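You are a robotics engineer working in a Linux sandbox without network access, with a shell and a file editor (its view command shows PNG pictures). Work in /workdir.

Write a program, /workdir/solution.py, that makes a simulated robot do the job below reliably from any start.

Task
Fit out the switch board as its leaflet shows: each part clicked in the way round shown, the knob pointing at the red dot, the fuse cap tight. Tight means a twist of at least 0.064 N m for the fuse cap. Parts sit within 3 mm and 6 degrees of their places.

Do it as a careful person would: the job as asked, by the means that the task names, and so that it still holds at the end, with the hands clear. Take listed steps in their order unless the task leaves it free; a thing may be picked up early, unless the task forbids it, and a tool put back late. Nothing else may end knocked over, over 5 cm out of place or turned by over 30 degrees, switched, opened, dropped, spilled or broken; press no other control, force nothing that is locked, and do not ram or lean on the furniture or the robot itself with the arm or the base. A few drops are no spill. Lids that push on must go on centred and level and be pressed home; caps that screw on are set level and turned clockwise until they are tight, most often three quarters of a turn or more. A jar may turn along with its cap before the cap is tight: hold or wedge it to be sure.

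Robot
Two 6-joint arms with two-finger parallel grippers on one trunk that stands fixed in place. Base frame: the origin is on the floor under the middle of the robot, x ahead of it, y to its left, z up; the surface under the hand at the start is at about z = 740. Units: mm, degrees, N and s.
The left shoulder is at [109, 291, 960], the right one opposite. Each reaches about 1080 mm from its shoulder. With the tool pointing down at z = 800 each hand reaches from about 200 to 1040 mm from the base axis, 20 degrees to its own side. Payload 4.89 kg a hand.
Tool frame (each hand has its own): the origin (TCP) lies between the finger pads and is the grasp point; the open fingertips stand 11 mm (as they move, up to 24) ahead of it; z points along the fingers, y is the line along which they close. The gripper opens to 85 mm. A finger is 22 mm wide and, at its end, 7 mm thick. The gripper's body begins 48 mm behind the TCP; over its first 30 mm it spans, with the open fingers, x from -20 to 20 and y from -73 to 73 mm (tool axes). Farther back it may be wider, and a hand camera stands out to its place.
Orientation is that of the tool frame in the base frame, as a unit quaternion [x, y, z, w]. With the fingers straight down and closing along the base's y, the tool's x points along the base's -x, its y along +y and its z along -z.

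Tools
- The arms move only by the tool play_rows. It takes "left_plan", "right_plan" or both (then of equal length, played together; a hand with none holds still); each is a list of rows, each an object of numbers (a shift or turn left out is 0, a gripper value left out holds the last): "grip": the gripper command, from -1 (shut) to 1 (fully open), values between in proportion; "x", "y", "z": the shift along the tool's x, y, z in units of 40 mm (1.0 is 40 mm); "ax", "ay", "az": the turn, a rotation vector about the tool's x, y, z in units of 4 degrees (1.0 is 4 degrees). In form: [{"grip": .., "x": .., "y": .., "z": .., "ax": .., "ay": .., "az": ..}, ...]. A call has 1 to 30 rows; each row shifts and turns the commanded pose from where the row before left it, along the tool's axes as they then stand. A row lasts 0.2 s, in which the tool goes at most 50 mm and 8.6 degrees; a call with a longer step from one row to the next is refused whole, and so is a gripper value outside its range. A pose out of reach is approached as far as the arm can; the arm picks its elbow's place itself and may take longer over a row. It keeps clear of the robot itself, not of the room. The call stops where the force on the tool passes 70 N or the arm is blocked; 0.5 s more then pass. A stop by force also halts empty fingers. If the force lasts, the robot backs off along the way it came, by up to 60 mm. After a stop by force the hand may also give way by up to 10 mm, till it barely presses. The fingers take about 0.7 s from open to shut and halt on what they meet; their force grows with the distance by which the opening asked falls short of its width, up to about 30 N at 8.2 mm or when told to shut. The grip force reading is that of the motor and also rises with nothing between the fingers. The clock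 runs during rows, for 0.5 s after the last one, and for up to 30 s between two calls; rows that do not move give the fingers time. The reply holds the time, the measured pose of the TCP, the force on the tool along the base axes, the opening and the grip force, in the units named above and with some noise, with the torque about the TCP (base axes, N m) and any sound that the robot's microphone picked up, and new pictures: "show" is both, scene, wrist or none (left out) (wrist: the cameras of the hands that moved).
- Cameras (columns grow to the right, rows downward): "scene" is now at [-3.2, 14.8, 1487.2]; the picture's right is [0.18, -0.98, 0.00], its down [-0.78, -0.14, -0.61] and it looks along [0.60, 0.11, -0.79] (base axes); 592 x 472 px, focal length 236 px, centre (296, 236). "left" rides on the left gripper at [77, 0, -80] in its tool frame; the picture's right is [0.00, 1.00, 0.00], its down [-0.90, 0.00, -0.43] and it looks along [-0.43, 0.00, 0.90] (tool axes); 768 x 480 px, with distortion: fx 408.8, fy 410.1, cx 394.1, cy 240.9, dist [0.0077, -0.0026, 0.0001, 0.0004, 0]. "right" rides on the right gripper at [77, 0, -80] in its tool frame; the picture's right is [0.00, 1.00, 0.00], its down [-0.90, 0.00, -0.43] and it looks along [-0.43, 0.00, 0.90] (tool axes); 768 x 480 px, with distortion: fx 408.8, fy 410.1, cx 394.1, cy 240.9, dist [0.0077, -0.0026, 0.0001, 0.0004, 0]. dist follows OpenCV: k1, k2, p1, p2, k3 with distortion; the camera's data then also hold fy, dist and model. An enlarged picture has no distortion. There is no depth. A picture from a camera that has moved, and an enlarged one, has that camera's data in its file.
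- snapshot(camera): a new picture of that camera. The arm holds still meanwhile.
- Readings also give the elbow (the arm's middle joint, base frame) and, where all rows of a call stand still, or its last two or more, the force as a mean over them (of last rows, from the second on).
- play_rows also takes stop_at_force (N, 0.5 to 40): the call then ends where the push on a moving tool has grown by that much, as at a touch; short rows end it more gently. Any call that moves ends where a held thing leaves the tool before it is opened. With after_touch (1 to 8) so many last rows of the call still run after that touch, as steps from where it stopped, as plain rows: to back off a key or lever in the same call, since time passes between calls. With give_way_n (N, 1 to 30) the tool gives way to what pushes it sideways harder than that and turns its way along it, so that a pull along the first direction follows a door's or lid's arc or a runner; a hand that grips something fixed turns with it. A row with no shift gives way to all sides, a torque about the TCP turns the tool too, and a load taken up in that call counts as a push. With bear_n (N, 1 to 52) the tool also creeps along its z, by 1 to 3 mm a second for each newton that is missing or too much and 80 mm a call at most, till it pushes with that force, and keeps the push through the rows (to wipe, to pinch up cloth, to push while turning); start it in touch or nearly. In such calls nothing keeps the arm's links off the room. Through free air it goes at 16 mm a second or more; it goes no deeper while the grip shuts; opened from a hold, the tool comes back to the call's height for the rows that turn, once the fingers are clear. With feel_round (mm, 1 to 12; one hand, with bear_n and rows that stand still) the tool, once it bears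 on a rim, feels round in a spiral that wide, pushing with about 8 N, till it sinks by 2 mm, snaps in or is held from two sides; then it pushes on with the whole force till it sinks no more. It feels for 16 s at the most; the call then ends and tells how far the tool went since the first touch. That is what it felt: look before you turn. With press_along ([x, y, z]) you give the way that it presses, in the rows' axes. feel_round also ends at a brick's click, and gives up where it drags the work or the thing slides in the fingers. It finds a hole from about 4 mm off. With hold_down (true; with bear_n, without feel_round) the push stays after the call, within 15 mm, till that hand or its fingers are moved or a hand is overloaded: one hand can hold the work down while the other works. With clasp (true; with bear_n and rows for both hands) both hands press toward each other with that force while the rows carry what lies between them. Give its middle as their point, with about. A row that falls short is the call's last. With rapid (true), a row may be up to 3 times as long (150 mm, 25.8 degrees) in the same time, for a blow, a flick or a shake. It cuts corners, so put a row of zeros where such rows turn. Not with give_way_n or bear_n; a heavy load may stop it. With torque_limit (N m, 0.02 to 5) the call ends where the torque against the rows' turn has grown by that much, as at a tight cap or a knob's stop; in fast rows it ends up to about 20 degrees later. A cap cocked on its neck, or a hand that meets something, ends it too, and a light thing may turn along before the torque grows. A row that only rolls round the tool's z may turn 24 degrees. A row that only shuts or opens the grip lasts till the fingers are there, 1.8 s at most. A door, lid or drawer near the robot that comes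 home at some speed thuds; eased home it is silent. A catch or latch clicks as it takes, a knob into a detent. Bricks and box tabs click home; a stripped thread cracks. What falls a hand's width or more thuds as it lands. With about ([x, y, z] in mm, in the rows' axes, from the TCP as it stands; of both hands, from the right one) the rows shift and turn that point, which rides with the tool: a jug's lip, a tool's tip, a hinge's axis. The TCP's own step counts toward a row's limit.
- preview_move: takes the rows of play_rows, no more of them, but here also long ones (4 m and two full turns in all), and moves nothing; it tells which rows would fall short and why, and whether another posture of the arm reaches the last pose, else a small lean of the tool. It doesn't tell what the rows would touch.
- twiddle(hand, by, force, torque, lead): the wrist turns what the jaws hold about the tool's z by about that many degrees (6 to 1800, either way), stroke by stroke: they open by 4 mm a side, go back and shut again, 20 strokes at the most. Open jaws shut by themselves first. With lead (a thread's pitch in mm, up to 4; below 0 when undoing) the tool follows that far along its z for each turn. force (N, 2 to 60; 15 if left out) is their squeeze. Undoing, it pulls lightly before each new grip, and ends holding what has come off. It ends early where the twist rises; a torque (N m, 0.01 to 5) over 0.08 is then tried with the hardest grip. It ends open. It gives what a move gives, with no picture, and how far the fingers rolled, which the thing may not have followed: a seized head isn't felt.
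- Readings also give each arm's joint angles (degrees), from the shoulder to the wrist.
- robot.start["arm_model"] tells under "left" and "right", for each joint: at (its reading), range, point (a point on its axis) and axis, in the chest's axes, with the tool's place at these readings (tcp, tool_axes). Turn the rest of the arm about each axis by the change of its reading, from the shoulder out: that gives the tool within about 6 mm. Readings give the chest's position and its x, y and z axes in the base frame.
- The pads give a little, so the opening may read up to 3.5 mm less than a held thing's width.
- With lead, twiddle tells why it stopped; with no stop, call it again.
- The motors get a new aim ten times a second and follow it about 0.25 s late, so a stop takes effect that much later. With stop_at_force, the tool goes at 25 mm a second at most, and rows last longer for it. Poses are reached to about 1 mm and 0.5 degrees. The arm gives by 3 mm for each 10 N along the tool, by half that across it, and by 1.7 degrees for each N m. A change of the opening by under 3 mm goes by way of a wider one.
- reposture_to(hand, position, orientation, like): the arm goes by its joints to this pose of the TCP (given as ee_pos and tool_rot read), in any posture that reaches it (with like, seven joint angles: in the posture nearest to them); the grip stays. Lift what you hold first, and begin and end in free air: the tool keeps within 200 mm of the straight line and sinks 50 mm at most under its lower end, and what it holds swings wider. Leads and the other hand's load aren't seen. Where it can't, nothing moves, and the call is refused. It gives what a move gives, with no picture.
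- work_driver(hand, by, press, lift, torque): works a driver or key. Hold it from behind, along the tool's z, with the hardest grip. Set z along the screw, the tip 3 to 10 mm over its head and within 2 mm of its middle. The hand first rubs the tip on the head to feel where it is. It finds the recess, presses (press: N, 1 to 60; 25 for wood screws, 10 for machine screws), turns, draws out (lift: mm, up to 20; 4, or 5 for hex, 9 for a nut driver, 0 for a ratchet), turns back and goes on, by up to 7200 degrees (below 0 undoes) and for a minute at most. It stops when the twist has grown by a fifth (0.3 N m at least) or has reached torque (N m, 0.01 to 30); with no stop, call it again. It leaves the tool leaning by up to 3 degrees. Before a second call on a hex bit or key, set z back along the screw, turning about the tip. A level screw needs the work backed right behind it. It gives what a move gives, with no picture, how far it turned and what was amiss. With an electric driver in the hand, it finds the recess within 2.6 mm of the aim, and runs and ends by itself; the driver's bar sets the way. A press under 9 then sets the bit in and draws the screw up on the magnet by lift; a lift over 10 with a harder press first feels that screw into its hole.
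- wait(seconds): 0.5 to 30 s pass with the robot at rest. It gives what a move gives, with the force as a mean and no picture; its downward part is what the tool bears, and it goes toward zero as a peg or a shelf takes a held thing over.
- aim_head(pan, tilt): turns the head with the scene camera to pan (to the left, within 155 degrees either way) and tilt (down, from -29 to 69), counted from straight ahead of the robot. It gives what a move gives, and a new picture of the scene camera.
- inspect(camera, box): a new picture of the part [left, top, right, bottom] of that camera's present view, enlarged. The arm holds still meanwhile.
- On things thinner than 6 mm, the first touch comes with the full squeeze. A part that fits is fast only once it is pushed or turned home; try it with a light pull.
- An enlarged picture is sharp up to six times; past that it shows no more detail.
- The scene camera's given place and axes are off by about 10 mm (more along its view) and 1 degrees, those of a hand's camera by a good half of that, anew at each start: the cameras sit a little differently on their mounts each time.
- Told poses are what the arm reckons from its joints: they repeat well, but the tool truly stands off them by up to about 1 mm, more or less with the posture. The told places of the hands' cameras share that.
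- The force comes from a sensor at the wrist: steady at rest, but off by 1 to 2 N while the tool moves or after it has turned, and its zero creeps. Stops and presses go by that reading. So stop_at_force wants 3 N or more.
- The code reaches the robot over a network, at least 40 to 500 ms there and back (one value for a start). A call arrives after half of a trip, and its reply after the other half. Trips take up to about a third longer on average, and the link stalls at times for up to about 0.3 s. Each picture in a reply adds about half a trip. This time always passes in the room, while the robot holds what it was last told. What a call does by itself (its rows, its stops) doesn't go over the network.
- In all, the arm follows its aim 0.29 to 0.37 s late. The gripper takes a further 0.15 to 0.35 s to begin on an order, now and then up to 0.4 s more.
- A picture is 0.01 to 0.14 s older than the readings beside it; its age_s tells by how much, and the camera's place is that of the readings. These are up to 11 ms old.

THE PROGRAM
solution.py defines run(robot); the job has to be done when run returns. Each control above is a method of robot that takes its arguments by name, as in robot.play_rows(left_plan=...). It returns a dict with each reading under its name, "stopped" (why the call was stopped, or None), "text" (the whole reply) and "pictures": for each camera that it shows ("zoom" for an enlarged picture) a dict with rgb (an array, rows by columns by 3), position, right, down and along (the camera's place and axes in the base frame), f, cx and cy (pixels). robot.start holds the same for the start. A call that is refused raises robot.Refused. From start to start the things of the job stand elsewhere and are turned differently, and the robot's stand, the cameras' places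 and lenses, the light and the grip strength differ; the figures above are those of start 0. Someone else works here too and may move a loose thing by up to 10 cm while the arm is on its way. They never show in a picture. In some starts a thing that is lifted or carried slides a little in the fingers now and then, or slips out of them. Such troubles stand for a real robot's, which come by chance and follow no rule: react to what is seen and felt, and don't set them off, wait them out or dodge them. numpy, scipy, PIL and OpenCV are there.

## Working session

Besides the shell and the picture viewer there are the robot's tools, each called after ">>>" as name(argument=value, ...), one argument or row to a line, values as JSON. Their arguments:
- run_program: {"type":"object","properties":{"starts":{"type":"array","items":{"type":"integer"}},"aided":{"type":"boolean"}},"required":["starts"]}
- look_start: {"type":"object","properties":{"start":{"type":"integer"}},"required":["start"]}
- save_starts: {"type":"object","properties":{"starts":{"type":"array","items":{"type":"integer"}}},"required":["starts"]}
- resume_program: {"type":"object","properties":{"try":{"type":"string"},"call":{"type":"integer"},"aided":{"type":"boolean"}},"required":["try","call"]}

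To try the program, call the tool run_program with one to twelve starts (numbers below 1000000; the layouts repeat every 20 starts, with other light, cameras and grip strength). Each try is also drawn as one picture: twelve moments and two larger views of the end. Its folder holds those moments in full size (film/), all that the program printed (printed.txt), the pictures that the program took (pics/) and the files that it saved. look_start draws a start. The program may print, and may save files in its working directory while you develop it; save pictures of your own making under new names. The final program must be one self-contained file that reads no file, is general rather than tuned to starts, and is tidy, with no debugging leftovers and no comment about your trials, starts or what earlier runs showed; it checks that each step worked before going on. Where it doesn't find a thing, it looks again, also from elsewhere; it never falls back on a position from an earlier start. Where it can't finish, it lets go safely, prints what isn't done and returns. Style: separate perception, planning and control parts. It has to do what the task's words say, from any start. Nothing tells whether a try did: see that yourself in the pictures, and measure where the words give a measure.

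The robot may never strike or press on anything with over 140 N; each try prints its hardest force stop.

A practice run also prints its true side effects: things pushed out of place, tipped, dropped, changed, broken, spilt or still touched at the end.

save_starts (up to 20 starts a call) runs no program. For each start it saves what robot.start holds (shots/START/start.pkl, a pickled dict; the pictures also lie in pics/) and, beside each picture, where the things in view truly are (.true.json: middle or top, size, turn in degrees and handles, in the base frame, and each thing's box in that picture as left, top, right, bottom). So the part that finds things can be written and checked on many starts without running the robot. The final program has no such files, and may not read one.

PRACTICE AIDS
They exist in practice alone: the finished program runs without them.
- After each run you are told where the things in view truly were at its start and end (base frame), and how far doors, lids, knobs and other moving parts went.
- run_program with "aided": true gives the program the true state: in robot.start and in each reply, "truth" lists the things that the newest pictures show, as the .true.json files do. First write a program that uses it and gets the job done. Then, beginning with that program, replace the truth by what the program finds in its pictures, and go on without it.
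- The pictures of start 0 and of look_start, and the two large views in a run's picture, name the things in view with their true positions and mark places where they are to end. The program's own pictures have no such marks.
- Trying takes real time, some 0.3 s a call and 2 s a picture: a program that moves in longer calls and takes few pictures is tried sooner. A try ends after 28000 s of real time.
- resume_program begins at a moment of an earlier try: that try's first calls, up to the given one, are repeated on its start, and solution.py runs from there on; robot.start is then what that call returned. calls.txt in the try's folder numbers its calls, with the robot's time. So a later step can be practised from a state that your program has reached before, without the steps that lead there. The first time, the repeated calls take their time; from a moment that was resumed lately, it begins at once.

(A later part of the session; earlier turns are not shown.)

```bash
cd /workdir && cat dev/src/30_perception.py
```

```text
# =============================================================================
# Perception
# =============================================================================


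class Camera:
    """What is learnt of a hand and its camera."""

    def __init__(self):
        self.level = np.eye(4)      # from the poses that the arm tells to those over the table
        self.mount = np.eye(4)      # the camera's error on its mount
        self.balance = np.ones(3)   # against its colour cast


class View:
    """An undistorted picture of a hand camera."""

    def __init__(self, picture, camera, tool, opening):
        self.camera, self.told_tool, self.fingers = camera, tool, finger_solids(opening)
        self.told = shift(*picture["position"])
        axes = np.array([picture["right"], picture["down"], picture["along"]]).T
        self.told[:3, :3] = Rotation.from_matrix(axes).as_matrix()
        self.focal = picture["f"]
        self.centre = np.array([picture["cx"], picture["cy"]]) - 0.5
        self.image = cv2.GaussianBlur(np.asarray(picture["rgb"], np.float32), (0, 0), 0.7)
        self.size = np.array(self.image.shape[1::-1])
        grain = np.median(np.linalg.norm(self.image[::4, 2:] - self.image[::4, :-2], axis=2)) / 2
        self.faint = max(2.0, 2.5 * grain)      # the slope of an edge that is just made out
        self.covers = []                        # things that may hide others
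        self._edgels = None

    @property
    def pose(self):
        return self.camera.level @ self.told @ self.camera.mount

    @property
    def tool(self):
        return self.camera.level @ self.told_tool

    @property
    def eye(self):
        return self.pose[:3, 3]

    def project(self, points):
        pose = self.pose
        local = (points - pose[:3, 3]) @ pose[:3, :3]
        return self.centre + self.focal * local[..., :2] / np.maximum(local[..., 2:], 1.0)

    def on_level(self, pixels, height):
        """The points at a given height that lie behind some pixels."""
        rays = np.c_[(pixels - self.centre) / self.focal, np.ones(len(pixels))] @ self.pose[:3, :3].T
        return self.eye + rays * (height - self.eye[2]) / np.minimum(rays[:, 2:], -1e-3)

    def scale(self, point):
        """Pixels to the mm at a point."""
        return self.focal / np.linalg.norm(point - self.eye)

    def sees(self, points, but=None):
        """Which points are in the picture and not hidden, other than by the shape `but`."""
        pixels = self.project(points)
        seen = ((pixels > 3) & (pixels < self.size - 4)).all(1)
        index, back = np.flatnonzero(seen), inverse(self.tool)
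        local, eye = carry(back, points[index]), carry(back, self.eye)
        hidden = [solid.hides(local, eye) for solid in self.fingers]
        hidden += [thing.hides(points[index], self.eye) for thing in self.covers
                   if thing.kind.shape is not but]
        seen[index] = ~np.any(hidden, axis=0)
        return seen

    def colours(self, points):
        return sample(self.image, self.project(points)) * self.camera.balance

    @property
    def edgels(self):
        """The picture's edge pixels: places, tangents and strengths from 0 to 1."""
        if self._edgels is None:
            dx, dy = (cv2.Sobel(self.image, cv2.CV_32F, *order) for order in ((1, 0), (0, 1)))
            v, u = np.nonzero(cv2.Canny(np.int16(4 * dx), np.int16(4 * dy), 14 * self.faint,
                                        28 * self.faint, L2gradient=True))
            dx, dy = dx[v, u] / 8, dy[v, u] / 8
            angle = 0.5 * np.arctan2(2 * (dx * dy).sum(1), (dx * dx - dy * dy).sum(1))
            slope = np.sqrt((dx * dx + dy * dy).sum(1))
            self._edgels = (np.c_[u, v].astype(float), np.c_[-np.sin(angle), np.cos(angle)],
                            slope / (slope + self.faint))
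        return self._edgels


def sample(image, pixels):
    """The image's values at pixels of any array shape."""
    flat = np.float32(pixels).reshape(-1, 2)
    padded = np.zeros((len(flat) // 512 + 1, 512, 2), np.float32)
    padded.reshape(-1, 2)[:len(flat)] = flat
    values = cv2.remap(image, padded, None, cv2.INTER_LINEAR).reshape(-1, image.shape[2])
    return values[:len(flat)].reshape(*pixels.shape[:-1], image.shape[2])


def doubled(tangents):
    """Directions with their angles doubled, so that opposite ones are equal."""
    x, y = np.moveaxis(unit(tangents), -1, 0)
    return np.stack([x * x - y * y, 2 * x * y], axis=-1)


def splat(cells, tangents, weights, size):
    """A two-channel image of oriented strokes."""
    index = np.round(cells).astype(int)
    inside = ((index >= 0) & (index < size)).all(1)
    flat = index[inside, 1] * size[0] + index[inside, 0]
    values = (doubled(tangents) * weights[:, None])[inside]
    channels = [np.bincount(flat, values[:, c], size[0] * size[1]) for c in (0, 1)]
    return np.float32(np.stack(channels, -1)).reshape(size[1], size[0], 2)


def ridges(strokes, width):
    """Strokes blurred to ridges whose crests are 1 at the most."""
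    blurred = cv2.GaussianBlur(strokes, (0, 0), width) * np.float32(width * np.sqrt(2 * np.pi))
    return blurred / np.maximum(cv2.magnitude(blurred[..., 0], blurred[..., 1]), 1)[..., None]


def visible_outline(shape, pose, view):
    """Points, tangents and lengths of the edges that a view should show of a shape."""
    index = shape.outline(carry(inverse(pose), view.eye))
    index = index[view.sees(carry(pose, shape.points[index]), but=shape)]
    return carry(pose, shape.points[index]), shape.tangents[index] @ pose[:3, :3].T, shape.lengths[index]


def match_edges(view, points, tangents, reach):
    """The picture's edges within `reach` mm of the points: pixels, normals and strengths."""
    pixels = view.project(points)
    along = unit(view.project(points + 0.1 * tangents) - pixels)
    normals = along[:, ::-1] * [-1, 1]
    half = max(1.5, reach * view.scale(points.mean(0)))
    offsets = np.arange(-np.ceil(half) - 1, np.ceil(half) + 1.1, 0.5)
    lines = pixels[:, None] + offsets[:, None] * normals[:, None]
    profile = sum(sample(view.image, lines + side * along[:, None]) for side in (-1.2, 0, 1.2)) / 3
    slope = np.linalg.norm(profile[:, 2:] - profile[:, :-2], axis=2)
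    before, here, after = slope[:, :-2], slope[:, 1:-1], slope[:, 2:]
    strength = np.where((here >= before) & (here > after), here ** 2 / (here ** 2 + view.faint ** 2), 0)
    merit = strength * here ** 0.3 * np.exp(-0.8 * (offsets[2:-2] / half) ** 2)
    best = (np.arange(len(points)), merit.argmax(1))
    bend = np.minimum(before - 2 * here + after, -1e-6)
    found = offsets[2:-2][best[1]] + 0.25 * np.clip(((before - after) / bend)[best], -1, 1)
    return pixels + found[:, None] * normals, normals, strength[best]


def fit(shape, pose, views, freedom, reaches, axes=None):
    """Draws a shape's pose onto the edges in the views.

    `freedom` tells how far it may be off along and about the three axes of
    `axes`, by default those of the base through the shape's middle.
    """
    axes = shift(*carry(pose, shape.middle)) if axes is None else axes
    local, step = inverse(axes) @ pose, np.zeros(6)
    stiffness = np.diag(1 / np.square(freedom))
    for reach in reaches:
        rows, gaps, weights, blurs = [], [], [], []
        for view in views:
            points, tangents, lengths = visible_outline(shape, pose, view)
            if len(points) < 8:
                continue
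            pixels, normals, strengths = match_edges(view, points, tangents, reach)
            across = unit(np.cross(tangents, points - view.eye))
            base = view.project(points)
            gain = ((view.project(points + across) - base) * normals).sum(1)
            gaps.append(((pixels - base) * normals).sum(1) / np.where(np.abs(gain) < 0.05, 1, gain))
            across = across @ axes[:3, :3]
            levers = carry(inverse(axes), points) - step[:3]
            rows.append(np.c_[across, np.radians(np.cross(levers, across))])
            blur = max(0.12, 0.4 / view.scale(points.mean(0)))
            weights.append(strengths * lengths / 10 / blur ** 2)
            blurs.append(np.full(len(points), max(blur, reach / 4)))
        if not rows:
            break
        rows, gaps, weights, blurs = map(np.concatenate, (rows, gaps, weights, blurs))
        change = np.zeros(6)
        for slack in (3, 1.5, 1, 1):
            weighted = rows.T * weights / (1 + ((gaps - rows @ change) / (slack * blurs)) ** 2)
            change = np.linalg.solve(weighted @ rows + stiffness, weighted @ gaps - stiffness @ step)
        step += change
        pose = axes @ motion(step) @ local
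    return pose


def scan(shape, pose, views, steps, tolerance, axes=None):
    """The pose, of those that lie `steps` off the given one, that has most edges under it."""
    axes = shift(*carry(pose, shape.middle)) if axes is None else axes
    moves = np.tile(np.eye(4), (len(steps), 1, 1))
    moves[:, :3, :3] = Rotation.from_rotvec(steps[:, 3:], degrees=True).as_matrix()
    moves[:, :3, 3] = steps[:, :3]
    moves = axes @ moves @ inverse(axes)
    merit = -1e-6 * np.abs(steps).sum(1)
    for view in views:
        points, tangents, lengths = visible_outline(shape, pose, view)
        if len(points) < 8:
            continue
        every = slice(None, None, len(points) // 100 + 1)
        edges = ridges(splat(*view.edgels, view.size), max(1.0, tolerance * view.scale(points.mean(0))))
        for batch in np.array_split(np.arange(len(steps)), len(steps) // 2000 + 1):
            turns = moves[batch, :3, :3].transpose(0, 2, 1)
            moved = points[every] @ turns + moves[batch, None, :3, 3]
            pixels = view.project(moved)
            directions = doubled(view.project(moved + tangents[every] @ turns) - pixels)
            merit[batch] += (sample(edges, pixels) * directions).sum(2) @ lengths[every] * every.step
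    return moves[merit.argmax()] @ pose


def lattice(**spans):
    """All steps (x, y, z, rx, ry, rz) within the spans, each given as (limit, stride)."""
    ranges = [spans.get(name, (0, 1)) for name in ("x", "y", "z", "rx", "ry", "rz")]
    grids = [np.arange(-(limit // stride), limit // stride + 1) * stride for limit, stride in ranges]
    return np.stack(np.meshgrid(*grids), -1).reshape(-1, 6).astype(float)


def support(shape, pose, views, slack=0.5):
    """The share of a shape's expected edges that the views bear out."""
    found, expected = 0.0, 10.0
    for view in views:
        points, tangents, lengths = visible_outline(shape, pose, view)
        if len(points) >= 8:
            pixels, _, strengths = match_edges(view, points, tangents, slack)
            gaps = np.linalg.norm(pixels - view.project(points), axis=1)
            width = max(1.0, slack * view.scale(points.mean(0)))
            found += (lengths * strengths / (1 + (gaps / width) ** 4)).sum()
            expected += lengths.sum()
    return found / expected


def tint(colours):
    """Lightness and two chroma values, scaled so that 1 is a clear difference."""
    level = colours.mean(-1)
    return np.stack([np.log(level + 20) / 0.4,
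                     (colours[..., 0] - colours[..., 1]) / (level + 40) / 0.25,
                     (colours[..., 1] - colours[..., 2]) / (level + 40) / 0.3], -1)


def visible_spots(shape, pose, view):
    index = shape.surface(carry(inverse(pose), view.eye))
    return index[view.sees(carry(pose, shape.spots[index]), but=shape)]


def rarity(labels):
    """Weights, 1 in all, that let small patches count beside large ones."""
    _, group, counts = np.unique(labels, return_inverse=True, return_counts=True)
    weights = np.maximum(counts[group], 6) ** -0.6
    return weights / weights.sum()


def discord(shape, pose, views):
    """How badly the views' colours disagree with a shape, from 0 to 1, allowing for glare."""
    costs = []
    for view in views:
        index = visible_spots(shape, pose, view)
        if len(index) < 8:
            continue
        upward = np.clip(shape.spot_normals[index] @ pose[2, :3], 0, 1)
        colours = shape.spot_colours[index]
        weights = rarity(colours @ [1, 2, 4] + 0.5 * (upward > 0.7))
        glares = np.array([0, 0.12, 0.25, 0.4])
        lit = colours * (0.62 + 0.38 * upward[:, None])
        expected = lit + (255 - lit) * (glares[:, None] * (upward > 0.7))[..., None]
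        gaps = tint(view.colours(carry(pose, shape.spots[index]))) - tint(expected)
        gaps[..., 0] -= np.clip(np.median(gaps[..., 0], axis=1, keepdims=True), -1.3, 0.6)
        squares = (gaps ** 2).sum(-1)
        costs.append(((squares / (1 + squares)) @ weights + 0.1 * glares).min())
    return np.mean(costs) if costs else 1.0


PLAIN = 0.5     # the likeness of a top that has no pattern, or is not seen


def likeness(shape, pose, views):
    """How well the pattern on a shape's top correlates with the views."""
    values = []
    for view in views:
        index = visible_spots(shape, pose, view)
        index = index[shape.spot_normals[index, 2] > 0.9]
        colours = shape.spot_colours[index]
        if len(index) >= 8 and np.ptp(colours, axis=0).any():
            weights = rarity(colours @ [1, 2, 4])
            expected, seen = (tints - weights @ tints for tints in (
                tint(0.8 * colours + 30), tint(view.colours(carry(pose, shape.spots[index])))))
            values.append(weights @ (expected * seen).sum(1) / np.sqrt(
                weights @ (expected ** 2).sum(1) * (weights @ (seen ** 2).sum(1) + 0.03)))
    return np.mean(values) if values else PLAIN


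def judged(kind, pose, views, slack=0.5):
    """A thing with its score: near 1 where the views show just that, near 0 where they do not."""
    shape = kind.shape
    return Thing(kind, pose, support(shape, pose, views, slack) - 0.8 * discord(shape, pose, views)
                 + 0.6 * (likeness(shape, pose, views) - PLAIN))


def best_views(views, point, count=3, but=None):
    """The views that show the surroundings of a point best."""
    probes = point + np.array([[0, 0, 0], [15, 0, 0], [-15, 0, 0], [0, 15, 0], [0, -15, 0]])
    merits = [view.sees(probes, but).mean() ** 3 * view.scale(point) * unit(view.eye - point)[2]
              for view in views]
    return [views[i] for i in np.argsort(merits)[::-1][:count] if merits[i] > 0.15 * max(merits)]


class Plan:
    """A part of the table as several views show it from above, level by level."""

    def __init__(self, views, low, high, cell):
        self.views, self.low, self.cell = views, np.array(low[:2], float), cell
        self.size = ((np.array(high[:2]) - self.low) / cell).astype(int) + 1
        self._levels = {}

    def points(self, height, stride=1):
        v, u = np.mgrid[:self.size[1]:stride, :self.size[0]:stride]
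        return np.dstack([self.low + np.dstack([u, v]) * self.cell, np.full(u.shape, float(height))])

    def coverage(self, view, height):
        points = self.points(height, 4)
        seen = np.float32(view.sees(points.reshape(-1, 3))).reshape(points.shape[:2])
        return cv2.resize(seen, tuple(self.size))

    def edges(self, height):
        """The views' mean edges on a level; those that truly lie there coincide."""
        height = 3 * round(height / 3)
        if height not in self._levels:
            total, count = 0.0, 0.0
            for view in self.views:
                pixels, tangents, strengths = view.edgels
                start = view.on_level(pixels, height)[:, :2]
                strokes = (view.on_level(pixels + tangents, height)[:, :2] - start) / self.cell
                drawn = splat((start - self.low) / self.cell, strokes,
                              strengths * np.linalg.norm(strokes, axis=1), self.size)
                seen = self.coverage(view, height)[..., None]
                total, count = total + ridges(drawn, 0.8) * seen, count + seen
            self._levels[height] = np.float32(total / np.maximum(count, 1))
        return self._levels[height]

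    def places(self, shape, rest, floor, period, least):
        """Where the top of a shape, lying as `rest`, may be: (merit, pose), best first."""
        index = shape.outline(carry(inverse(rest), [0, 0, 2000]))
        points, tangents = carry(rest, shape.points[index]), shape.tangents[index] @ rest[:3, :3].T
        top = np.abs(points[:, 2] - np.percentile(points[:, 2], 60, method="nearest")) < 7
        points, tangents, lengths = points[top], tangents[top], shape.lengths[index][top]
        half = int(np.linalg.norm(points[:, :2], axis=1).max() / self.cell) + 1
        edges = self.edges(floor + np.median(points[:, 2]))
        padded = np.pad(edges, ((half, half), (half, half), (0, 0)))
        merit, yaws = np.zeros(self.size[::-1], np.float32), np.zeros(self.size[::-1])
        for yaw in np.linspace(0, period, int(np.radians(period) * half / 2) + 1, endpoint=False):
            turn = frame(yaw=yaw)
            pattern = splat(carry(turn, points)[:, :2] / self.cell + half, carry(turn, tangents)[:, :2],
                            lengths / lengths.sum(), (2 * half + 1,) * 2)
            response = cv2.matchTemplate(padded, pattern, cv2.TM_CCORR)
            yaws[response > merit] = yaw
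            merit = np.maximum(merit, response)
        spread = points[:, :2] / np.ptp(points[:, :2], axis=0)
        sides = np.round(bearing(spread.T) / 90).astype(int) % 4

        def all_round(pose):
            found = sample(edges, (carry(pose, points)[:, :2] - self.low) / self.cell)
            agreement = (found * doubled(tangents @ pose[:2, :3].T)).sum(1)
            shares = np.bincount(sides, agreement, 4) / np.maximum(np.bincount(sides, minlength=4), 1)
            return (shares.mean() + shares.min()) / 2

        peaks = np.argwhere((merit == ndimage.maximum_filter(merit, 5)) & (merit > least))
        peaks = sorted(map(tuple, peaks), key=lambda peak: -merit[peak])[:800]
        poses = [frame((*(self.low + np.array([u, v]) * self.cell), floor), yaws[v, u]) for v, u in peaks]
        places = sorted(((all_round(pose), pose @ rest) for pose in poses), key=lambda place: -place[0])
        return [place for place in places if place[0] > least]


FLAT = (20, 20, 0.02, 0.01, 0.01, 20)       # freedoms of a thing that lies flat on a known floor
PROPPED = (20, 20, 6, 5, 5, 20)             # and of one that may lie askew
LIKELY, SURE = 0.3, 0.55                    # scores of things


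def find_large(kind, plan, floor, freedom=FLAT, others=()):
    """The likeliest place, apart from others, of the board, the plate or a tray; or None."""
    shape, found = kind.shape, []
    places = [pose for _, pose in plan.places(shape, resting(shape), floor, 180, 0.05)
              if all(np.linalg.norm(pose[:3, 3] - other.middle) > 150 for other in others)]
    for pose in places[:5]:
        views = best_views(plan.views, carry(pose, shape.middle), 4, but=shape) or plan.views
        for turn in (0,) if 180 in kind.turns else (0, 180):
            fitted = fit(shape, pose @ frame(yaw=turn), views, freedom, (9, 6, 4, 2.5, 1.5))
            found.append(judged(kind, fitted, views, 2))
    return max(found, key=lambda thing: thing.score, default=None)


def find_leaflet(views):
    """The leaflet, which faces the robot from the back of the table."""
    shape, steps = LEAFLET.shape, lattice(x=(70, 7), y=(280, 7), rz=(8, 2))
    found = [scan(shape, frame((x, 0, TABLE), -90), views, steps, 5) for x in (870, 1000, 1130)]
    found = [fit(shape, pose, views, FLAT, (8, 5, 3)) for pose in found]
    return max((Thing(LEAFLET, pose, support(shape, pose, views, 2)) for pose in found),
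               key=lambda thing: thing.score)


def track(thing, views, freedom=FLAT):
    """A large thing drawn onto the views from near its place, scored by its edges."""
    shape = thing.kind.shape
    pose = scan(shape, thing.pose, views[:1], lattice(x=(12, 1.5), y=(12, 1.5), rz=(3, 1.5)), 1.5)
    pose = fit(shape, pose, views, freedom, (2, 1, 0.6, 0.5))
    return Thing(thing.kind, pose, support(shape, pose, views), checked=True)


def resting(shape, pitch=0.0, roll=0.0):
    """The pose of a shape that lies, so turned, on the floor z = 0 over the origin."""
    pose = frame(pitch=pitch, roll=roll) @ shift(*-shape.middle)
    return shift(z=-carry(pose, shape.corners)[:, 2].min()) @ pose


def floor_under(point, fixtures):
    """The height of the topmost fixture at a place."""
    heights = TABLE + np.arange(80)
    column = np.c_[np.tile(point[:2], (len(heights), 1)), heights - 0.5]
    return max([TABLE, *(z for thing in fixtures for z in heights[thing.distance(column) < 0])])


@dataclass(eq=False)
class Family:
    """Small parts of one outline, and the ways they lie as (pitch, roll, period of yaw)."""
    outline: Shape
    kinds: tuple
    turns: tuple
    ways: tuple


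FAMILIES = [
    Family(module("", 2).shape, WIDE, (0, 90, 180, 270), ((0, 0, 90), (85, 0, 360), (180, 0, 90))),
    Family(BLANK.shape, NARROW, (0, 180), ((0, 0, 180), (86.4, 0, 360), (0, 83, 360), (180, 0, 180))),
    Family(CAP.shape, (CAP,), (0,), ((0, 0, 0), (90, 0, 360), (180, 0, 0))),
    Family(Shape(KNOB.shape.solids, KNOB.shape.marks[::2]), (KNOB,), tuple(range(0, 360, 10)),
           ((0, 0, 0), (180, 0, 0), (90, 0, 360))),
    Family(FUSE.shape, (FUSE,), (0,), ((90, 0, 180),)),
]
FAMILY = {kind: family for family in FAMILIES for kind in family.kinds}


def identify(family, pose, views, freedom=FLAT):
    """Which of a family lies about at a pose, and just how; None if there is no such outline."""
    pose = scan(family.outline, pose, views, lattice(x=(7, 1), y=(7, 1), rz=(4, 4)), 0.8)
    pose = fit(family.outline, pose, views, freedom, (1.5, 1))
    if support(family.outline, pose, views) < 0.35:
        return None
    options = [(kind, pose @ frame(yaw=turn)) for kind in family.kinds for turn in family.turns
               if turn == 0 or turn not in kind.turns]
    kind, pose = max(options, key=lambda option: likeness(option[0].shape, option[1], views)
                     - 0.3 * discord(option[0].shape, option[1], views))
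    return judged(kind, fit(kind.shape, pose, views, freedom, (1.5, 0.8, 0.5)), views)


def find_in_hand(load, view):
    """A held thing, given and returned in the tool frame, as it may have slid between the pads."""
    shape, axes = load.kind.shape, view.tool @ shift(z=14)
    pose = scan(shape, view.tool @ load.pose, [view], lattice(x=(1, 1), z=(10, 1)), 0.5, axes)
    pose = fit(shape, pose, [view], (0.5, 0.3, 3, 0.5, 2, 0.5), (1.5, 0.8, 0.5), axes)
    return Thing(load.kind, inverse(view.tool) @ pose, support(shape, pose, [view]))


def overlap(a, b):
    return min(a.distance(b.middle), b.distance(a.middle)) < 3 or np.linalg.norm(a.middle - b.middle) < 14


def distinct(things):
    """The things, best first, without those that overlap a better one."""
    kept = []
    for thing in sorted(things, key=lambda thing: -thing.score):
        if not any(overlap(thing, other) for other in kept):
            kept.append(thing)
    return kept


def find_parts(plan, wanted, fixtures, floors=(TABLE + TRAY_FLOOR / 2,)):
    """Small parts on the given floors.  Ever rarer ways to lie are tried while any are missing."""
    found = []
    for rank, family, floor in itertools.product(range(4), FAMILIES, floors):
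        missing = (sum(kind in family.kinds for kind in wanted)
                   - sum(thing.kind in family.kinds and thing.score > SURE for thing in found))
        if missing <= 0 or rank >= len(family.ways):
            continue
        pitch, roll, period = family.ways[rank]
        rest = resting(family.outline, pitch, roll)
        places = plan.places(family.outline, rest, floor, period, 0.2)
        tries = 4 + 2 * missing
        for _, pose in places:
            middle = carry(pose, family.outline.middle)
            rise = floor_under(middle, fixtures) - floor
            if abs(rise) > 5 or any(thing.score > SURE and thing.distance(middle) < 9 for thing in found):
                continue
            thing = identify(family, shift(z=rise) @ pose, best_views(plan.views, middle + 10 * UP))
            if thing and thing.score > LIKELY:
                found = distinct([*found, thing])
            tries -= 1
            if not tries:
                break
    return found


def bare_places(plan):
    """The points of a coarse plan that have the table's hue all round."""
    points = plan.points(TABLE)
    flat = points.reshape(-1, 3)
    seen = np.array([view.sees(flat) for view in plan.views])
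    hues = np.array([tint(view.colours(flat))[:, 1:] for view in plan.views])
    odd = np.linalg.norm(hues - np.median(hues[seen], axis=0), axis=2) > 0.45
    bare = (seen & ~odd).sum(0) > 2 * (seen & odd).sum(0)
    return points[ndimage.binary_erosion(bare.reshape(points.shape[:2]), np.ones((5, 5)))]


def calibrate(camera, views, panel):
    """Sets a camera's mount and colour balance from its views of the bare panel.

    Gives the panel, or None where the views do not agree.
    """
    shape, sightings = panel.kind.shape, []
    for view in views:
        pose = scan(shape, panel.pose, [view], lattice(x=(20, 2), y=(20, 2), z=(8, 4), rz=(3, 1.5)), 2)
        pose = fit(shape, pose, [view], (20, 20, 20, 3, 3, 5), (3, 2, 1, 0.6, 0.6))
        if support(shape, pose, [view]) > 0.6:
            points = visible_outline(shape, pose, view)[0]
            points = points[carry(inverse(pose), points)[:, 2] > PANEL_HEIGHT - 1][::4]
            sightings.append((view, carry(inverse(pose), points), view.project(points)))
    if len(sightings) < 2:
        return None

    def placed(x):
        return frame((*(panel.pose[:2, 3] + x[6:8]), TABLE), bearing(panel.pose[:3, 0]) + x[8])

    def gaps(x):
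        camera.mount = motion(x[:6])
        misses = [(view.project(carry(placed(x), points)) - pixels).ravel() * 2 / np.sqrt(len(points))
                  for view, points, pixels in sightings]
        return np.concatenate([*misses, x[:3] / 8, x[3:6] / 1.5])

    x = least_squares(gaps, np.zeros(9)).x
    if np.linalg.norm(gaps(x)) > 6:
        camera.mount = np.eye(4)
        return None
    middle_bar = carry(placed(x), [(along, 0, PANEL_HEIGHT) for along in range(-60, 61, 10)])
    grey = np.median([sample(view.image, view.project(middle_bar)) for view in views], axis=(0, 1))
    camera.balance = grey.mean() / grey
    return Thing(panel.kind, placed(x))


class Scene:
    """What is believed to stand where."""

    def __init__(self):
        self.board = self.leaflet = None
        self.trays, self.parts, self.bare = [], [], []

    @property
    def area(self):
        """Two corners of the part of the table where things may lie."""
        x, y = self.leaflet.pose[:2, 3]
        return np.array([x - 660, y - 650]), np.array([x + 100, y + 650])

    @property
    def fixtures(self):
        plates = [part for part in self.parts if part.kind is PLATE]
        return [thing for thing in (self.board, self.leaflet, *self.trays, *plates) if thing]

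    def obstacles(self, but=None):
        room = [Thing(TABLE_TOP, shift(z=TABLE))]
        if self.leaflet:
            room += [self.leaflet, Thing(WALL, shift(*self.leaflet.pose[:3, 3]))]
        return [thing for thing in (*room, self.board, *self.trays, *self.parts) if thing and thing is not but]

    def find_trays(self, views):
        plan = Plan(views, *self.area, 3)
        plates = [find_large(PLATE, plan, TABLE + 16, PROPPED, [self.board])]
        self.parts = [plate for plate in plates if plate and plate.score > LIKELY]
        for view in views:
            view.covers = self.fixtures
        first = find_large(MODULE_TRAY, plan, TABLE, others=[self.board, *self.parts])
        second = first and find_large(PLATE_TRAY, plan, TABLE, others=[self.board, first])
        self.trays = [tray for tray in (first, second) if tray and tray.score > LIKELY]
        self.bare = bare_places(Plan(views, *self.area, 20))

    def find_parts(self, views, wanted, low, high, floors=(TABLE + TRAY_FLOOR / 2,)):
        """Replaces the loose parts between two corners by those that the views show."""
        low, high = np.maximum(low, self.area[0]), np.minimum(high, self.area[1])
        found = []
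        if PLATE in wanted:
            plan = Plan(views, low - 130, high + 130, 3)
            found += [find_large(PLATE, plan, TABLE + 16, PROPPED)]
        found = [thing for thing in found if thing and thing.score > LIKELY]
        fixtures = [thing for thing in self.fixtures if not (found and thing.kind is PLATE)] + found
        for view in views:
            view.covers = fixtures
        found += find_parts(Plan(views, low, high, 1.5), [k for k in wanted if k is not FUSE], fixtures, floors)
        if FUSE in wanted:
            found += [Thing(FUSE, tray.pose @ FUSE_STAND, SURE) for tray in self.trays if tray.kind is PLATE_TRAY]
        elsewhere = [part for part in self.parts if not any(overlap(part, thing) for thing in found)
                     and ((part.middle[:2] < low + 25) | (part.middle[:2] > high - 25)).any()]
        self.parts = found + elsewhere
```

```bash
cd /workdir && cat dev/src/40_planning.py dev/src/50_control.py
```

```text
# =============================================================================
# Planning
# =============================================================================

LEFT, RIGHT = 1, -1
DOWN = frame(pitch=180)
EYE = np.array([77.0, 0.0, -80.0])          # the hand camera, in the tool frame
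GAZE = unit(np.array([-0.55, 0.0, 0.835]))  # the middle of what it sees past the fingers
TRAVEL_HEIGHT = TABLE + 102                 # clear of everything but the leaflet
HOVER = 45.0                                # how far back from a grasp the hand takes its last look
RELEASE = 7.0                               # how much the fingers open to let go


def hand_pose(position, yaw=0.0, pitch=0.0):
    return frame(position, yaw, pitch) @ DOWN


def looking_at(point, yaw=0.0, pitch=0.0, distance=0.0):
    """The tool's pose that has a point in the middle of the view."""
    return hand_pose(point, yaw, pitch) @ shift(*(-EYE - distance * GAZE))


def rest_pose(side):
    return hand_pose((450, side * 520, TABLE + 260))


def survey_poses(side, turn):
    """Poses from which a hand sees its half of the table; they differ from turn to turn."""
    across, yaw = ((0, 0), (60, 25), (-60, -25))[turn % 3]
    return [looking_at((x, side * 280 + y + across, TABLE + 410), yaw, pitch)
            for x, y, pitch in ((610, 160, 17), (760, 110, 0), (720, 0, 17), (500, -20, 17), (390, 90, 17))]


class Posture:
    """How an arm stands, elbow up, when it holds its tool at a pose."""

    def __init__(self, side, tool):
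        shoulder, wrist = np.array([60, side * 420, 960]), carry(tool, (0, 0, -242))
        span = np.linalg.norm((wrist - shoulder)[:2])
        self.heading = bearing(wrist - shoulder) + side * np.degrees(np.arcsin(min(1, 133.9 / span)))
        ahead = np.array([np.cos(np.radians(self.heading)), np.sin(np.radians(self.heading)), 0])
        across = np.cross(UP, ahead)
        link = unit(np.cross(tool[:3, 2], across))
        inner = wrist - 100 * link
        self.roll = bearing([-link @ tool[:3, 0], -link @ tool[:3, 1]])
        self.joints = np.array([wrist, inner, inner + side * 65 * across, inner + side * 130 * across])
        self.spare = min(817 - np.linalg.norm(inner + side * 133.9 * across - shoulder),
                         (inner - shoulder) @ ahead - 115)

    @property
    def easy(self):
        return self.spare > 10 and abs(self.roll) < 168


@functools.lru_cache(maxsize=None)
def hand_hull(opening):
    """Balls (x, y, z, radius) that cover the fingers, the gripper and its camera."""
    balls = [(80, y, -100, 25) for y in (-10, 10)] + [(-42, 0, z, 25) for z in (-98, -115)]
    balls += [(0, 0, z, 45) for z in (-115, -150, -185)] + [(0, y, -72, 27) for y in range(-50, 51, 25)]
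    for solid, spacing in zip(finger_solids(opening), itertools.cycle((3.5, 4, 9, 12))):
        back, front = solid.rings
        ring = np.vstack([front, *(along_edge(a, b, spacing) for a, b in zip(front, np.roll(front, 1, 0)))])
        for z in np.arange(front[0, 2], back[0, 2], -1.5 * spacing):
            balls += [(x, y, z, 0) for x, y, _ in ring]
    return np.array(balls, float)


def swept_balls(side, tool, opening, load=None):
    """The centres and radii of balls round the wrist, the hand and what it holds."""
    balls = hand_hull(round(opening))
    if load:
        balls = np.vstack([balls, np.pad(carry(load.pose, load.kind.shape.points[::8]), ((0, 0), (0, 1)))])
    joints = Posture(side, tool).joints
    return np.vstack([carry(tool, balls[:, :3]), joints]), np.r_[balls[:, 3], np.full(len(joints), 65)]


def clearance(centres, radii, things, enough=20.0):
    """The least gap between some balls and the things, as far as it is under `enough`."""
    least = enough
    for thing in things:
        near = np.linalg.norm(centres - thing.middle, axis=1) < thing.kind.shape.radius + radii + least
        if near.any():
            least = min(least, (thing.distance(centres[near]) - radii[near]).min())
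    return least


def raised(side, tool, opening, load=None, extra=0.0):
    """A pose lifted until the hand and its load are at the height of travel."""
    centres, radii = swept_balls(side, tool, opening, load)
    return shift(z=max(0, TRAVEL_HEIGHT + extra - (centres[:, 2] - radii).min())) @ tool


def straight_way(side, start, goal, stride):
    """Poses, a row apart, on a straight line; the tool rolls the way that its joint allows."""
    ends = []
    for pose in (start, goal):
        lean = unit(np.cross(-UP, pose[:3, 2])) * angle_between(-UP, pose[:3, 2])
        posture = Posture(side, pose)
        about = posture.heading + posture.roll
        yaw = bearing(-(motion(np.r_[0, 0, 0, -lean]) @ pose)[:3, 0])
        ends.append(np.r_[pose[:3, 3], lean, about + wrap(yaw - about)])
    change = ends[1] - ends[0]
    count = int(max(np.linalg.norm(change[:3]) / stride, (np.linalg.norm(change[3:6]) + abs(change[6])) / 8)) + 1
    return [motion(x[:6]) @ frame(yaw=x[6]) @ DOWN for x in np.linspace(*ends, count + 1)[1:]]


def plan_route(side, start, goal, opening, load, obstacles):
    """Poses that lead up, across and down to a goal, round the leaflet; None if there is no way."""
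    for extra, back in sorted(itertools.product((0, 50, 120, 200), (0, 120, 240)), key=sum):
        stops = [raised(side, pose, opening, load, extra) for pose in (start, goal)]
        if back:
            limit = max(stop[0, 3] for stop in stops) - back
            stops[1:1] = [shift(x=min(0, limit - stop[0, 3])) @ stop for stop in stops]
        across = [pose for a, b in zip(stops, stops[1:]) for pose in straight_way(side, a, b, 45)]
        gaps = [clearance(*swept_balls(side, pose, opening, load), obstacles) for pose in (stops[0], *across)]
        if min(gaps) >= min(12, gaps[0], gaps[-1]) - 1 and all(Posture(side, pose).spare > 0 for pose in across):
            up, down = (straight_way(side, a, b, 35) if apart(a, b)[0] > 0 else []
                        for a, b in ((start, stops[0]), (stops[-1], goal)))
            return up + across + down
    return None


def viewpoints(side, point, distance, obstacles):
    """Up to three poses, well apart, from which a hand sees a point."""
    poses = []
    heading = Posture(side, hand_pose(point)).heading / 2
    for yaw, pitch in ((-70, 20), (0, -12), (70, 20)):
        options = [looking_at(point, heading + yaw * share, pitch - lean, distance)
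                   for lean in (0, 12, 24) for share in (1, 0.6)]
        poses += [pose for pose in options if Posture(side, pose).easy
                  and clearance(*swept_balls(side, pose, 85), obstacles, 30) >= 30][:1]
    return poses


@functools.lru_cache(maxsize=None)
def grasps(kind):
    """All ways to hold a kind of thing: costs, widths, and the tool's poses in its frame."""
    costs, widths, holds = [], [], []
    for grip in kind.grips:
        offsets = [(0.35 * (shallow + abs(aside)),
                    shift(aside, 0, grip.depth - shallow - fingertip_reach(grip.width)))
                   for shallow in (0, 3, 6, 8) for aside in (0, 4, -4, 8, -8)]
        for yaw, pitch in itertools.product(grip.yaws, range(-180, 180, 15)):
            hold = hand_pose(grip.point, yaw, pitch)
            costs += [grip.cost + cost for cost, _ in offsets]
            holds += [hold @ offset for _, offset in offsets]
            widths += [grip.width] * len(offsets)
    return np.array(costs), np.array(widths), np.array(holds)


def leaning_cost(ups):
    """The cost of a tool's lean, from where "up" lies in its own axes."""
    tilt = np.degrees(np.arccos(np.clip(-ups[..., 2], -1, 1)))
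    return np.where(tilt < 65, tilt / 15 + (tilt / 30) ** 2 + 8 * np.abs(ups[..., 1]), np.inf)


def rolling_cost(a, b):
    return abs(a.roll - b.roll) / 250 + max(0, abs(b.roll) - 130) / 60


def crowding_cost(side, tool, openings, obstacles):
    """The cost of working at a pose with the fingers between two openings; infinite if it can't be."""
    hover = tool @ shift(z=-HOVER)
    if not all(Posture(side, pose).easy for pose in (tool, hover, raised(side, hover, openings[1], extra=20))):
        return np.inf
    balls = [swept_balls(side, tool, openings[0]), swept_balls(side, tool, openings[1]),
             swept_balls(side, hover, openings[1])]
    centres, radii = map(np.concatenate, zip(*balls))
    if clearance(centres, radii, obstacles, 1) < 0.6:
        return np.inf
    return 0.8 * (4 - clearance(centres + 2.5 * UP, radii, obstacles, 4))


@dataclass
class Transfer:
    """How a hand takes a thing, and where it will stand when the thing is at its goal."""
    cost: float
    side: int
    width: float
    opening: float
    pick: np.ndarray
    place: np.ndarray


def plan_placing(side, tool, hold, width, goals, obstacles, bound=np.inf):
    """The cost and the tool's pose for the easiest of some goals of a held thing."""
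    places = goals @ hold
    costs = leaning_cost(places[:, 2, :3]) + np.linalg.norm(places[:, :3, 0] - tool[:3, 0], axis=1) / 50
    distances = np.linalg.norm(places[:, :3, 3] - tool[:3, 3], axis=1)
    costs += (distances - distances.min()) / 500
    best, start = (np.inf, None), Posture(side, tool)
    for i in np.argsort(costs)[:150]:
        cost = costs[i] + rolling_cost(start, Posture(side, places[i])) if costs[i] < bound else np.inf
        if cost < bound - 0.1:
            cost += crowding_cost(side, places[i], (width, width + RELEASE), obstacles)
            if cost < bound:
                best, bound = (cost, places[i]), cost
    return best


def plan_transfer(thing, goals, hands, obstacles):
    """The easiest way for a hand, of {side: pose}, to bring a thing to one of the goals; or None."""
    costs, widths, holds = grasps(thing.kind)
    picks = thing.pose @ holds
    costs = costs + leaning_cost(picks[:, 2, :3])
    ups = np.unique(goals[:, 2, :3].round(2), axis=0)
    placing = leaning_cost(ups @ holds[:, :3, :3]).min(1)
    starts = {side: Posture(side, pose) for side, pose in hands.items()}
    ways = {side: np.linalg.norm(pose[:3, 3] - thing.middle) / 300 for side, pose in hands.items()}
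    best, bound, failures = None, 20.0, 0
    for i, side in itertools.product(np.argsort(costs + placing)[:1500], sorted(hands, key=ways.get)):
        if costs[i] + placing[i] > bound - 0.1 or failures > 60:
            break
        cost = costs[i] + ways[side] - min(ways.values()) + rolling_cost(starts[side], Posture(side, picks[i]))
        for room, price in ((12, 0), (6, 0.7)):
            if cost + price + placing[i] > bound - 0.1:
                continue
            total = cost + price + crowding_cost(side, picks[i], (widths[i], widths[i] + room), obstacles)
            if total + placing[i] < bound:
                rest, place = plan_placing(side, picks[i], holds[i], widths[i], goals, obstacles, bound - total)
                if place is None:
                    failures += 1
                else:
                    bound = total + rest
                    best = Transfer(bound, side, widths[i], widths[i] + room, picks[i], place)
    return best


def seats(step, board, height):
    """The poses, all alike, of a step's part at a height above its seat."""
    return np.array([board.pose @ step.seat @ frame((0, 0, height), turn) for turn in step.kind.turns])


def resting_places(kind, scene, pitch=0.0):
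    """Poses in which a thing may be put down on roomy places of the bare table."""
    spots, things = [], [thing for thing in scene.obstacles() if thing.kind is not TABLE_TOP]
    points = np.array([point for point in scene.bare if point[0] > scene.area[0][0] + 70
                       and any(Posture(side, hand_pose(point + 100 * UP)).spare > 60 for side in (LEFT, RIGHT))])
    room = np.min([thing.distance(points + 8 * UP) for thing in things], axis=0)
    merit = np.minimum(room - kind.shape.radius, 60) - np.abs(points[:, 1]) / 10
    for i in np.argsort(-merit):
        if room[i] > kind.shape.radius + 10 and all(np.linalg.norm(points[i] - spot) > 50 for spot in spots):
            spots.append(points[i])
    spins = kind.grips[0].yaws if pitch else (0,)
    rest = resting(kind.shape, pitch)
    return np.array([frame(spot, yaw) @ rest @ frame(yaw=spin)
                     for spot in spots[:10] for yaw in range(0, 360, 30) for spin in spins])
# =============================================================================
# Control
# =============================================================================

WIDE_OPEN = 85.0


class Setback(Exception):
    """Something did not go as planned, and calls for a new look."""


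class Arm:
    """An arm with its gripper and its camera."""

    def __init__(self, robot, side, sounds):
        self.robot, self.side, self.sounds = robot, side, sounds
        self.name = "left" if side == LEFT else "right"
        self.camera = Camera()
        self.reply = robot.start
        self.load = None        # what it holds, in the tool frame
        self.width = 0.0        # and how wide that is
        picture = robot.start["pictures"][self.name]
        self.first_view = View(picture, self.camera, self.told, self.opening)

    @property
    def told(self):
        pose = shift(*self.reply[f"{self.name}_ee_pos"])
        pose[:3, :3] = Rotation.from_quat(self.reply[f"{self.name}_tool_rot"]).as_matrix()
        return pose

    @property
    def pose(self):
        return self.camera.level @ self.told

    @property
    def opening(self):
        return self.reply[f"{self.name}_opening"]

    @property
    def fingertips(self):
        return carry(self.pose, (0, 0, fingertip_reach(self.opening)))

    @property
    def held(self):
        return self.load and self.load.moved(self.pose)

    def note(self, reply):
        self.reply = reply
        for line in reply["text"].splitlines():
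            if line.startswith("heard"):
                self.sounds += re.findall("snap|pop|crack", line)
        if self.load and self.opening < self.width - 4:
            name, self.load = self.load.kind.name, None
            raise Setback(f"the {name} slipped out of the fingers")

    def play(self, rows, **options):
        """Plays rows; gives the reason why they were stopped, or None."""
        for first in range(0, len(rows), 30):
            self.note(self.robot.play_rows(**{f"{self.name}_plan": rows[first:first + 30]}, **options))
            if self.reply["stopped"]:
                break
        return self.reply["stopped"]

    def rows(self, poses):
        rows = []
        for before, after in zip([self.pose, *poses], poses):
            step = inverse(before) @ after
            values = np.r_[step[:3, 3] / 40, turn_of(step) / 4]
            rows.append(dict(zip(("x", "y", "z", "ax", "ay", "az"), values.tolist())))
        return rows

    def follow(self, poses, opening=None):
        """Goes through free air; tells whether it got to the end."""
        rows = self.rows(poses) + [{}]
        if opening is not None:
            rows[len(rows) // 3]["grip"] = grip_command(opening)
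        stopped = self.play(rows)
        if stopped and "left the tool" not in stopped:
            raise Setback(f"the {self.name} arm was {stopped}")
        return not stopped

    def move(self, goal, stride=20.0):
        """Goes straight to a pose that is near."""
        for _ in range(3):
            if self.follow(straight_way(self.side, self.pose, goal, stride)):
                return
        raise Setback(f"the {self.name} arm keeps stopping")

    def feel(self, goal, force, stride=2.5):
        """Goes toward a pose until it meets a force; tells whether it met one."""
        poses = straight_way(self.side, self.pose, goal, stride)
        return bool(self.play(self.rows(poses), stop_at_force=force))

    def back_off(self, distance):
        self.move(self.pose @ shift(z=-distance))

    def open_to(self, opening):
        self.play([{"grip": grip_command(opening)}])

    def grasp(self, thing, width):
        """Shuts the fingers on a thing, which they centre and square between them."""
        self.open_to(0)
        if abs(self.opening - width) > 2.5:
            raise Setback(f"the fingers shut to {self.opening} mm on the {thing.kind.name}")
        self.load, self.width = thing, self.opening

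    def release(self):
        self.load = None
        self.open_to(self.opening + RELEASE)

    def twist(self):
        """The torque on the tool about its own z, as the mean of some readings."""
        torques = []
        for _ in range(3):
            self.note(self.robot.wait(seconds=0.5))
            torques.append(self.reply[f"{self.name}_ft_torque"] @ self.pose[:3, 2])
        return np.mean(torques)

    def look(self, thing=None):
        """A view of everything ahead, or enlarged round a thing."""
        first = self.first_view
        size, middle = first.size, first.size / 2
        if thing:
            point = carry(first.tool @ inverse(self.pose), thing.middle)
            zoom = np.clip(size[1] / first.scale(point) / (2 * thing.kind.shape.radius + 30), 1, 4)
            size = size / zoom
            middle = np.clip(first.project(point), size / 2, first.size - size / 2)
        box = np.round(np.r_[middle - size / 2, middle + size / 2]).astype(int).tolist()
        picture = self.robot.inspect(camera=self.name, box=box)["pictures"]["zoom"]
        return View(picture, self.camera, self.told, self.opening)


def grip_command(opening):
    return float(np.clip(2 * opening / WIDE_OPEN - 1, -1, 1))
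```

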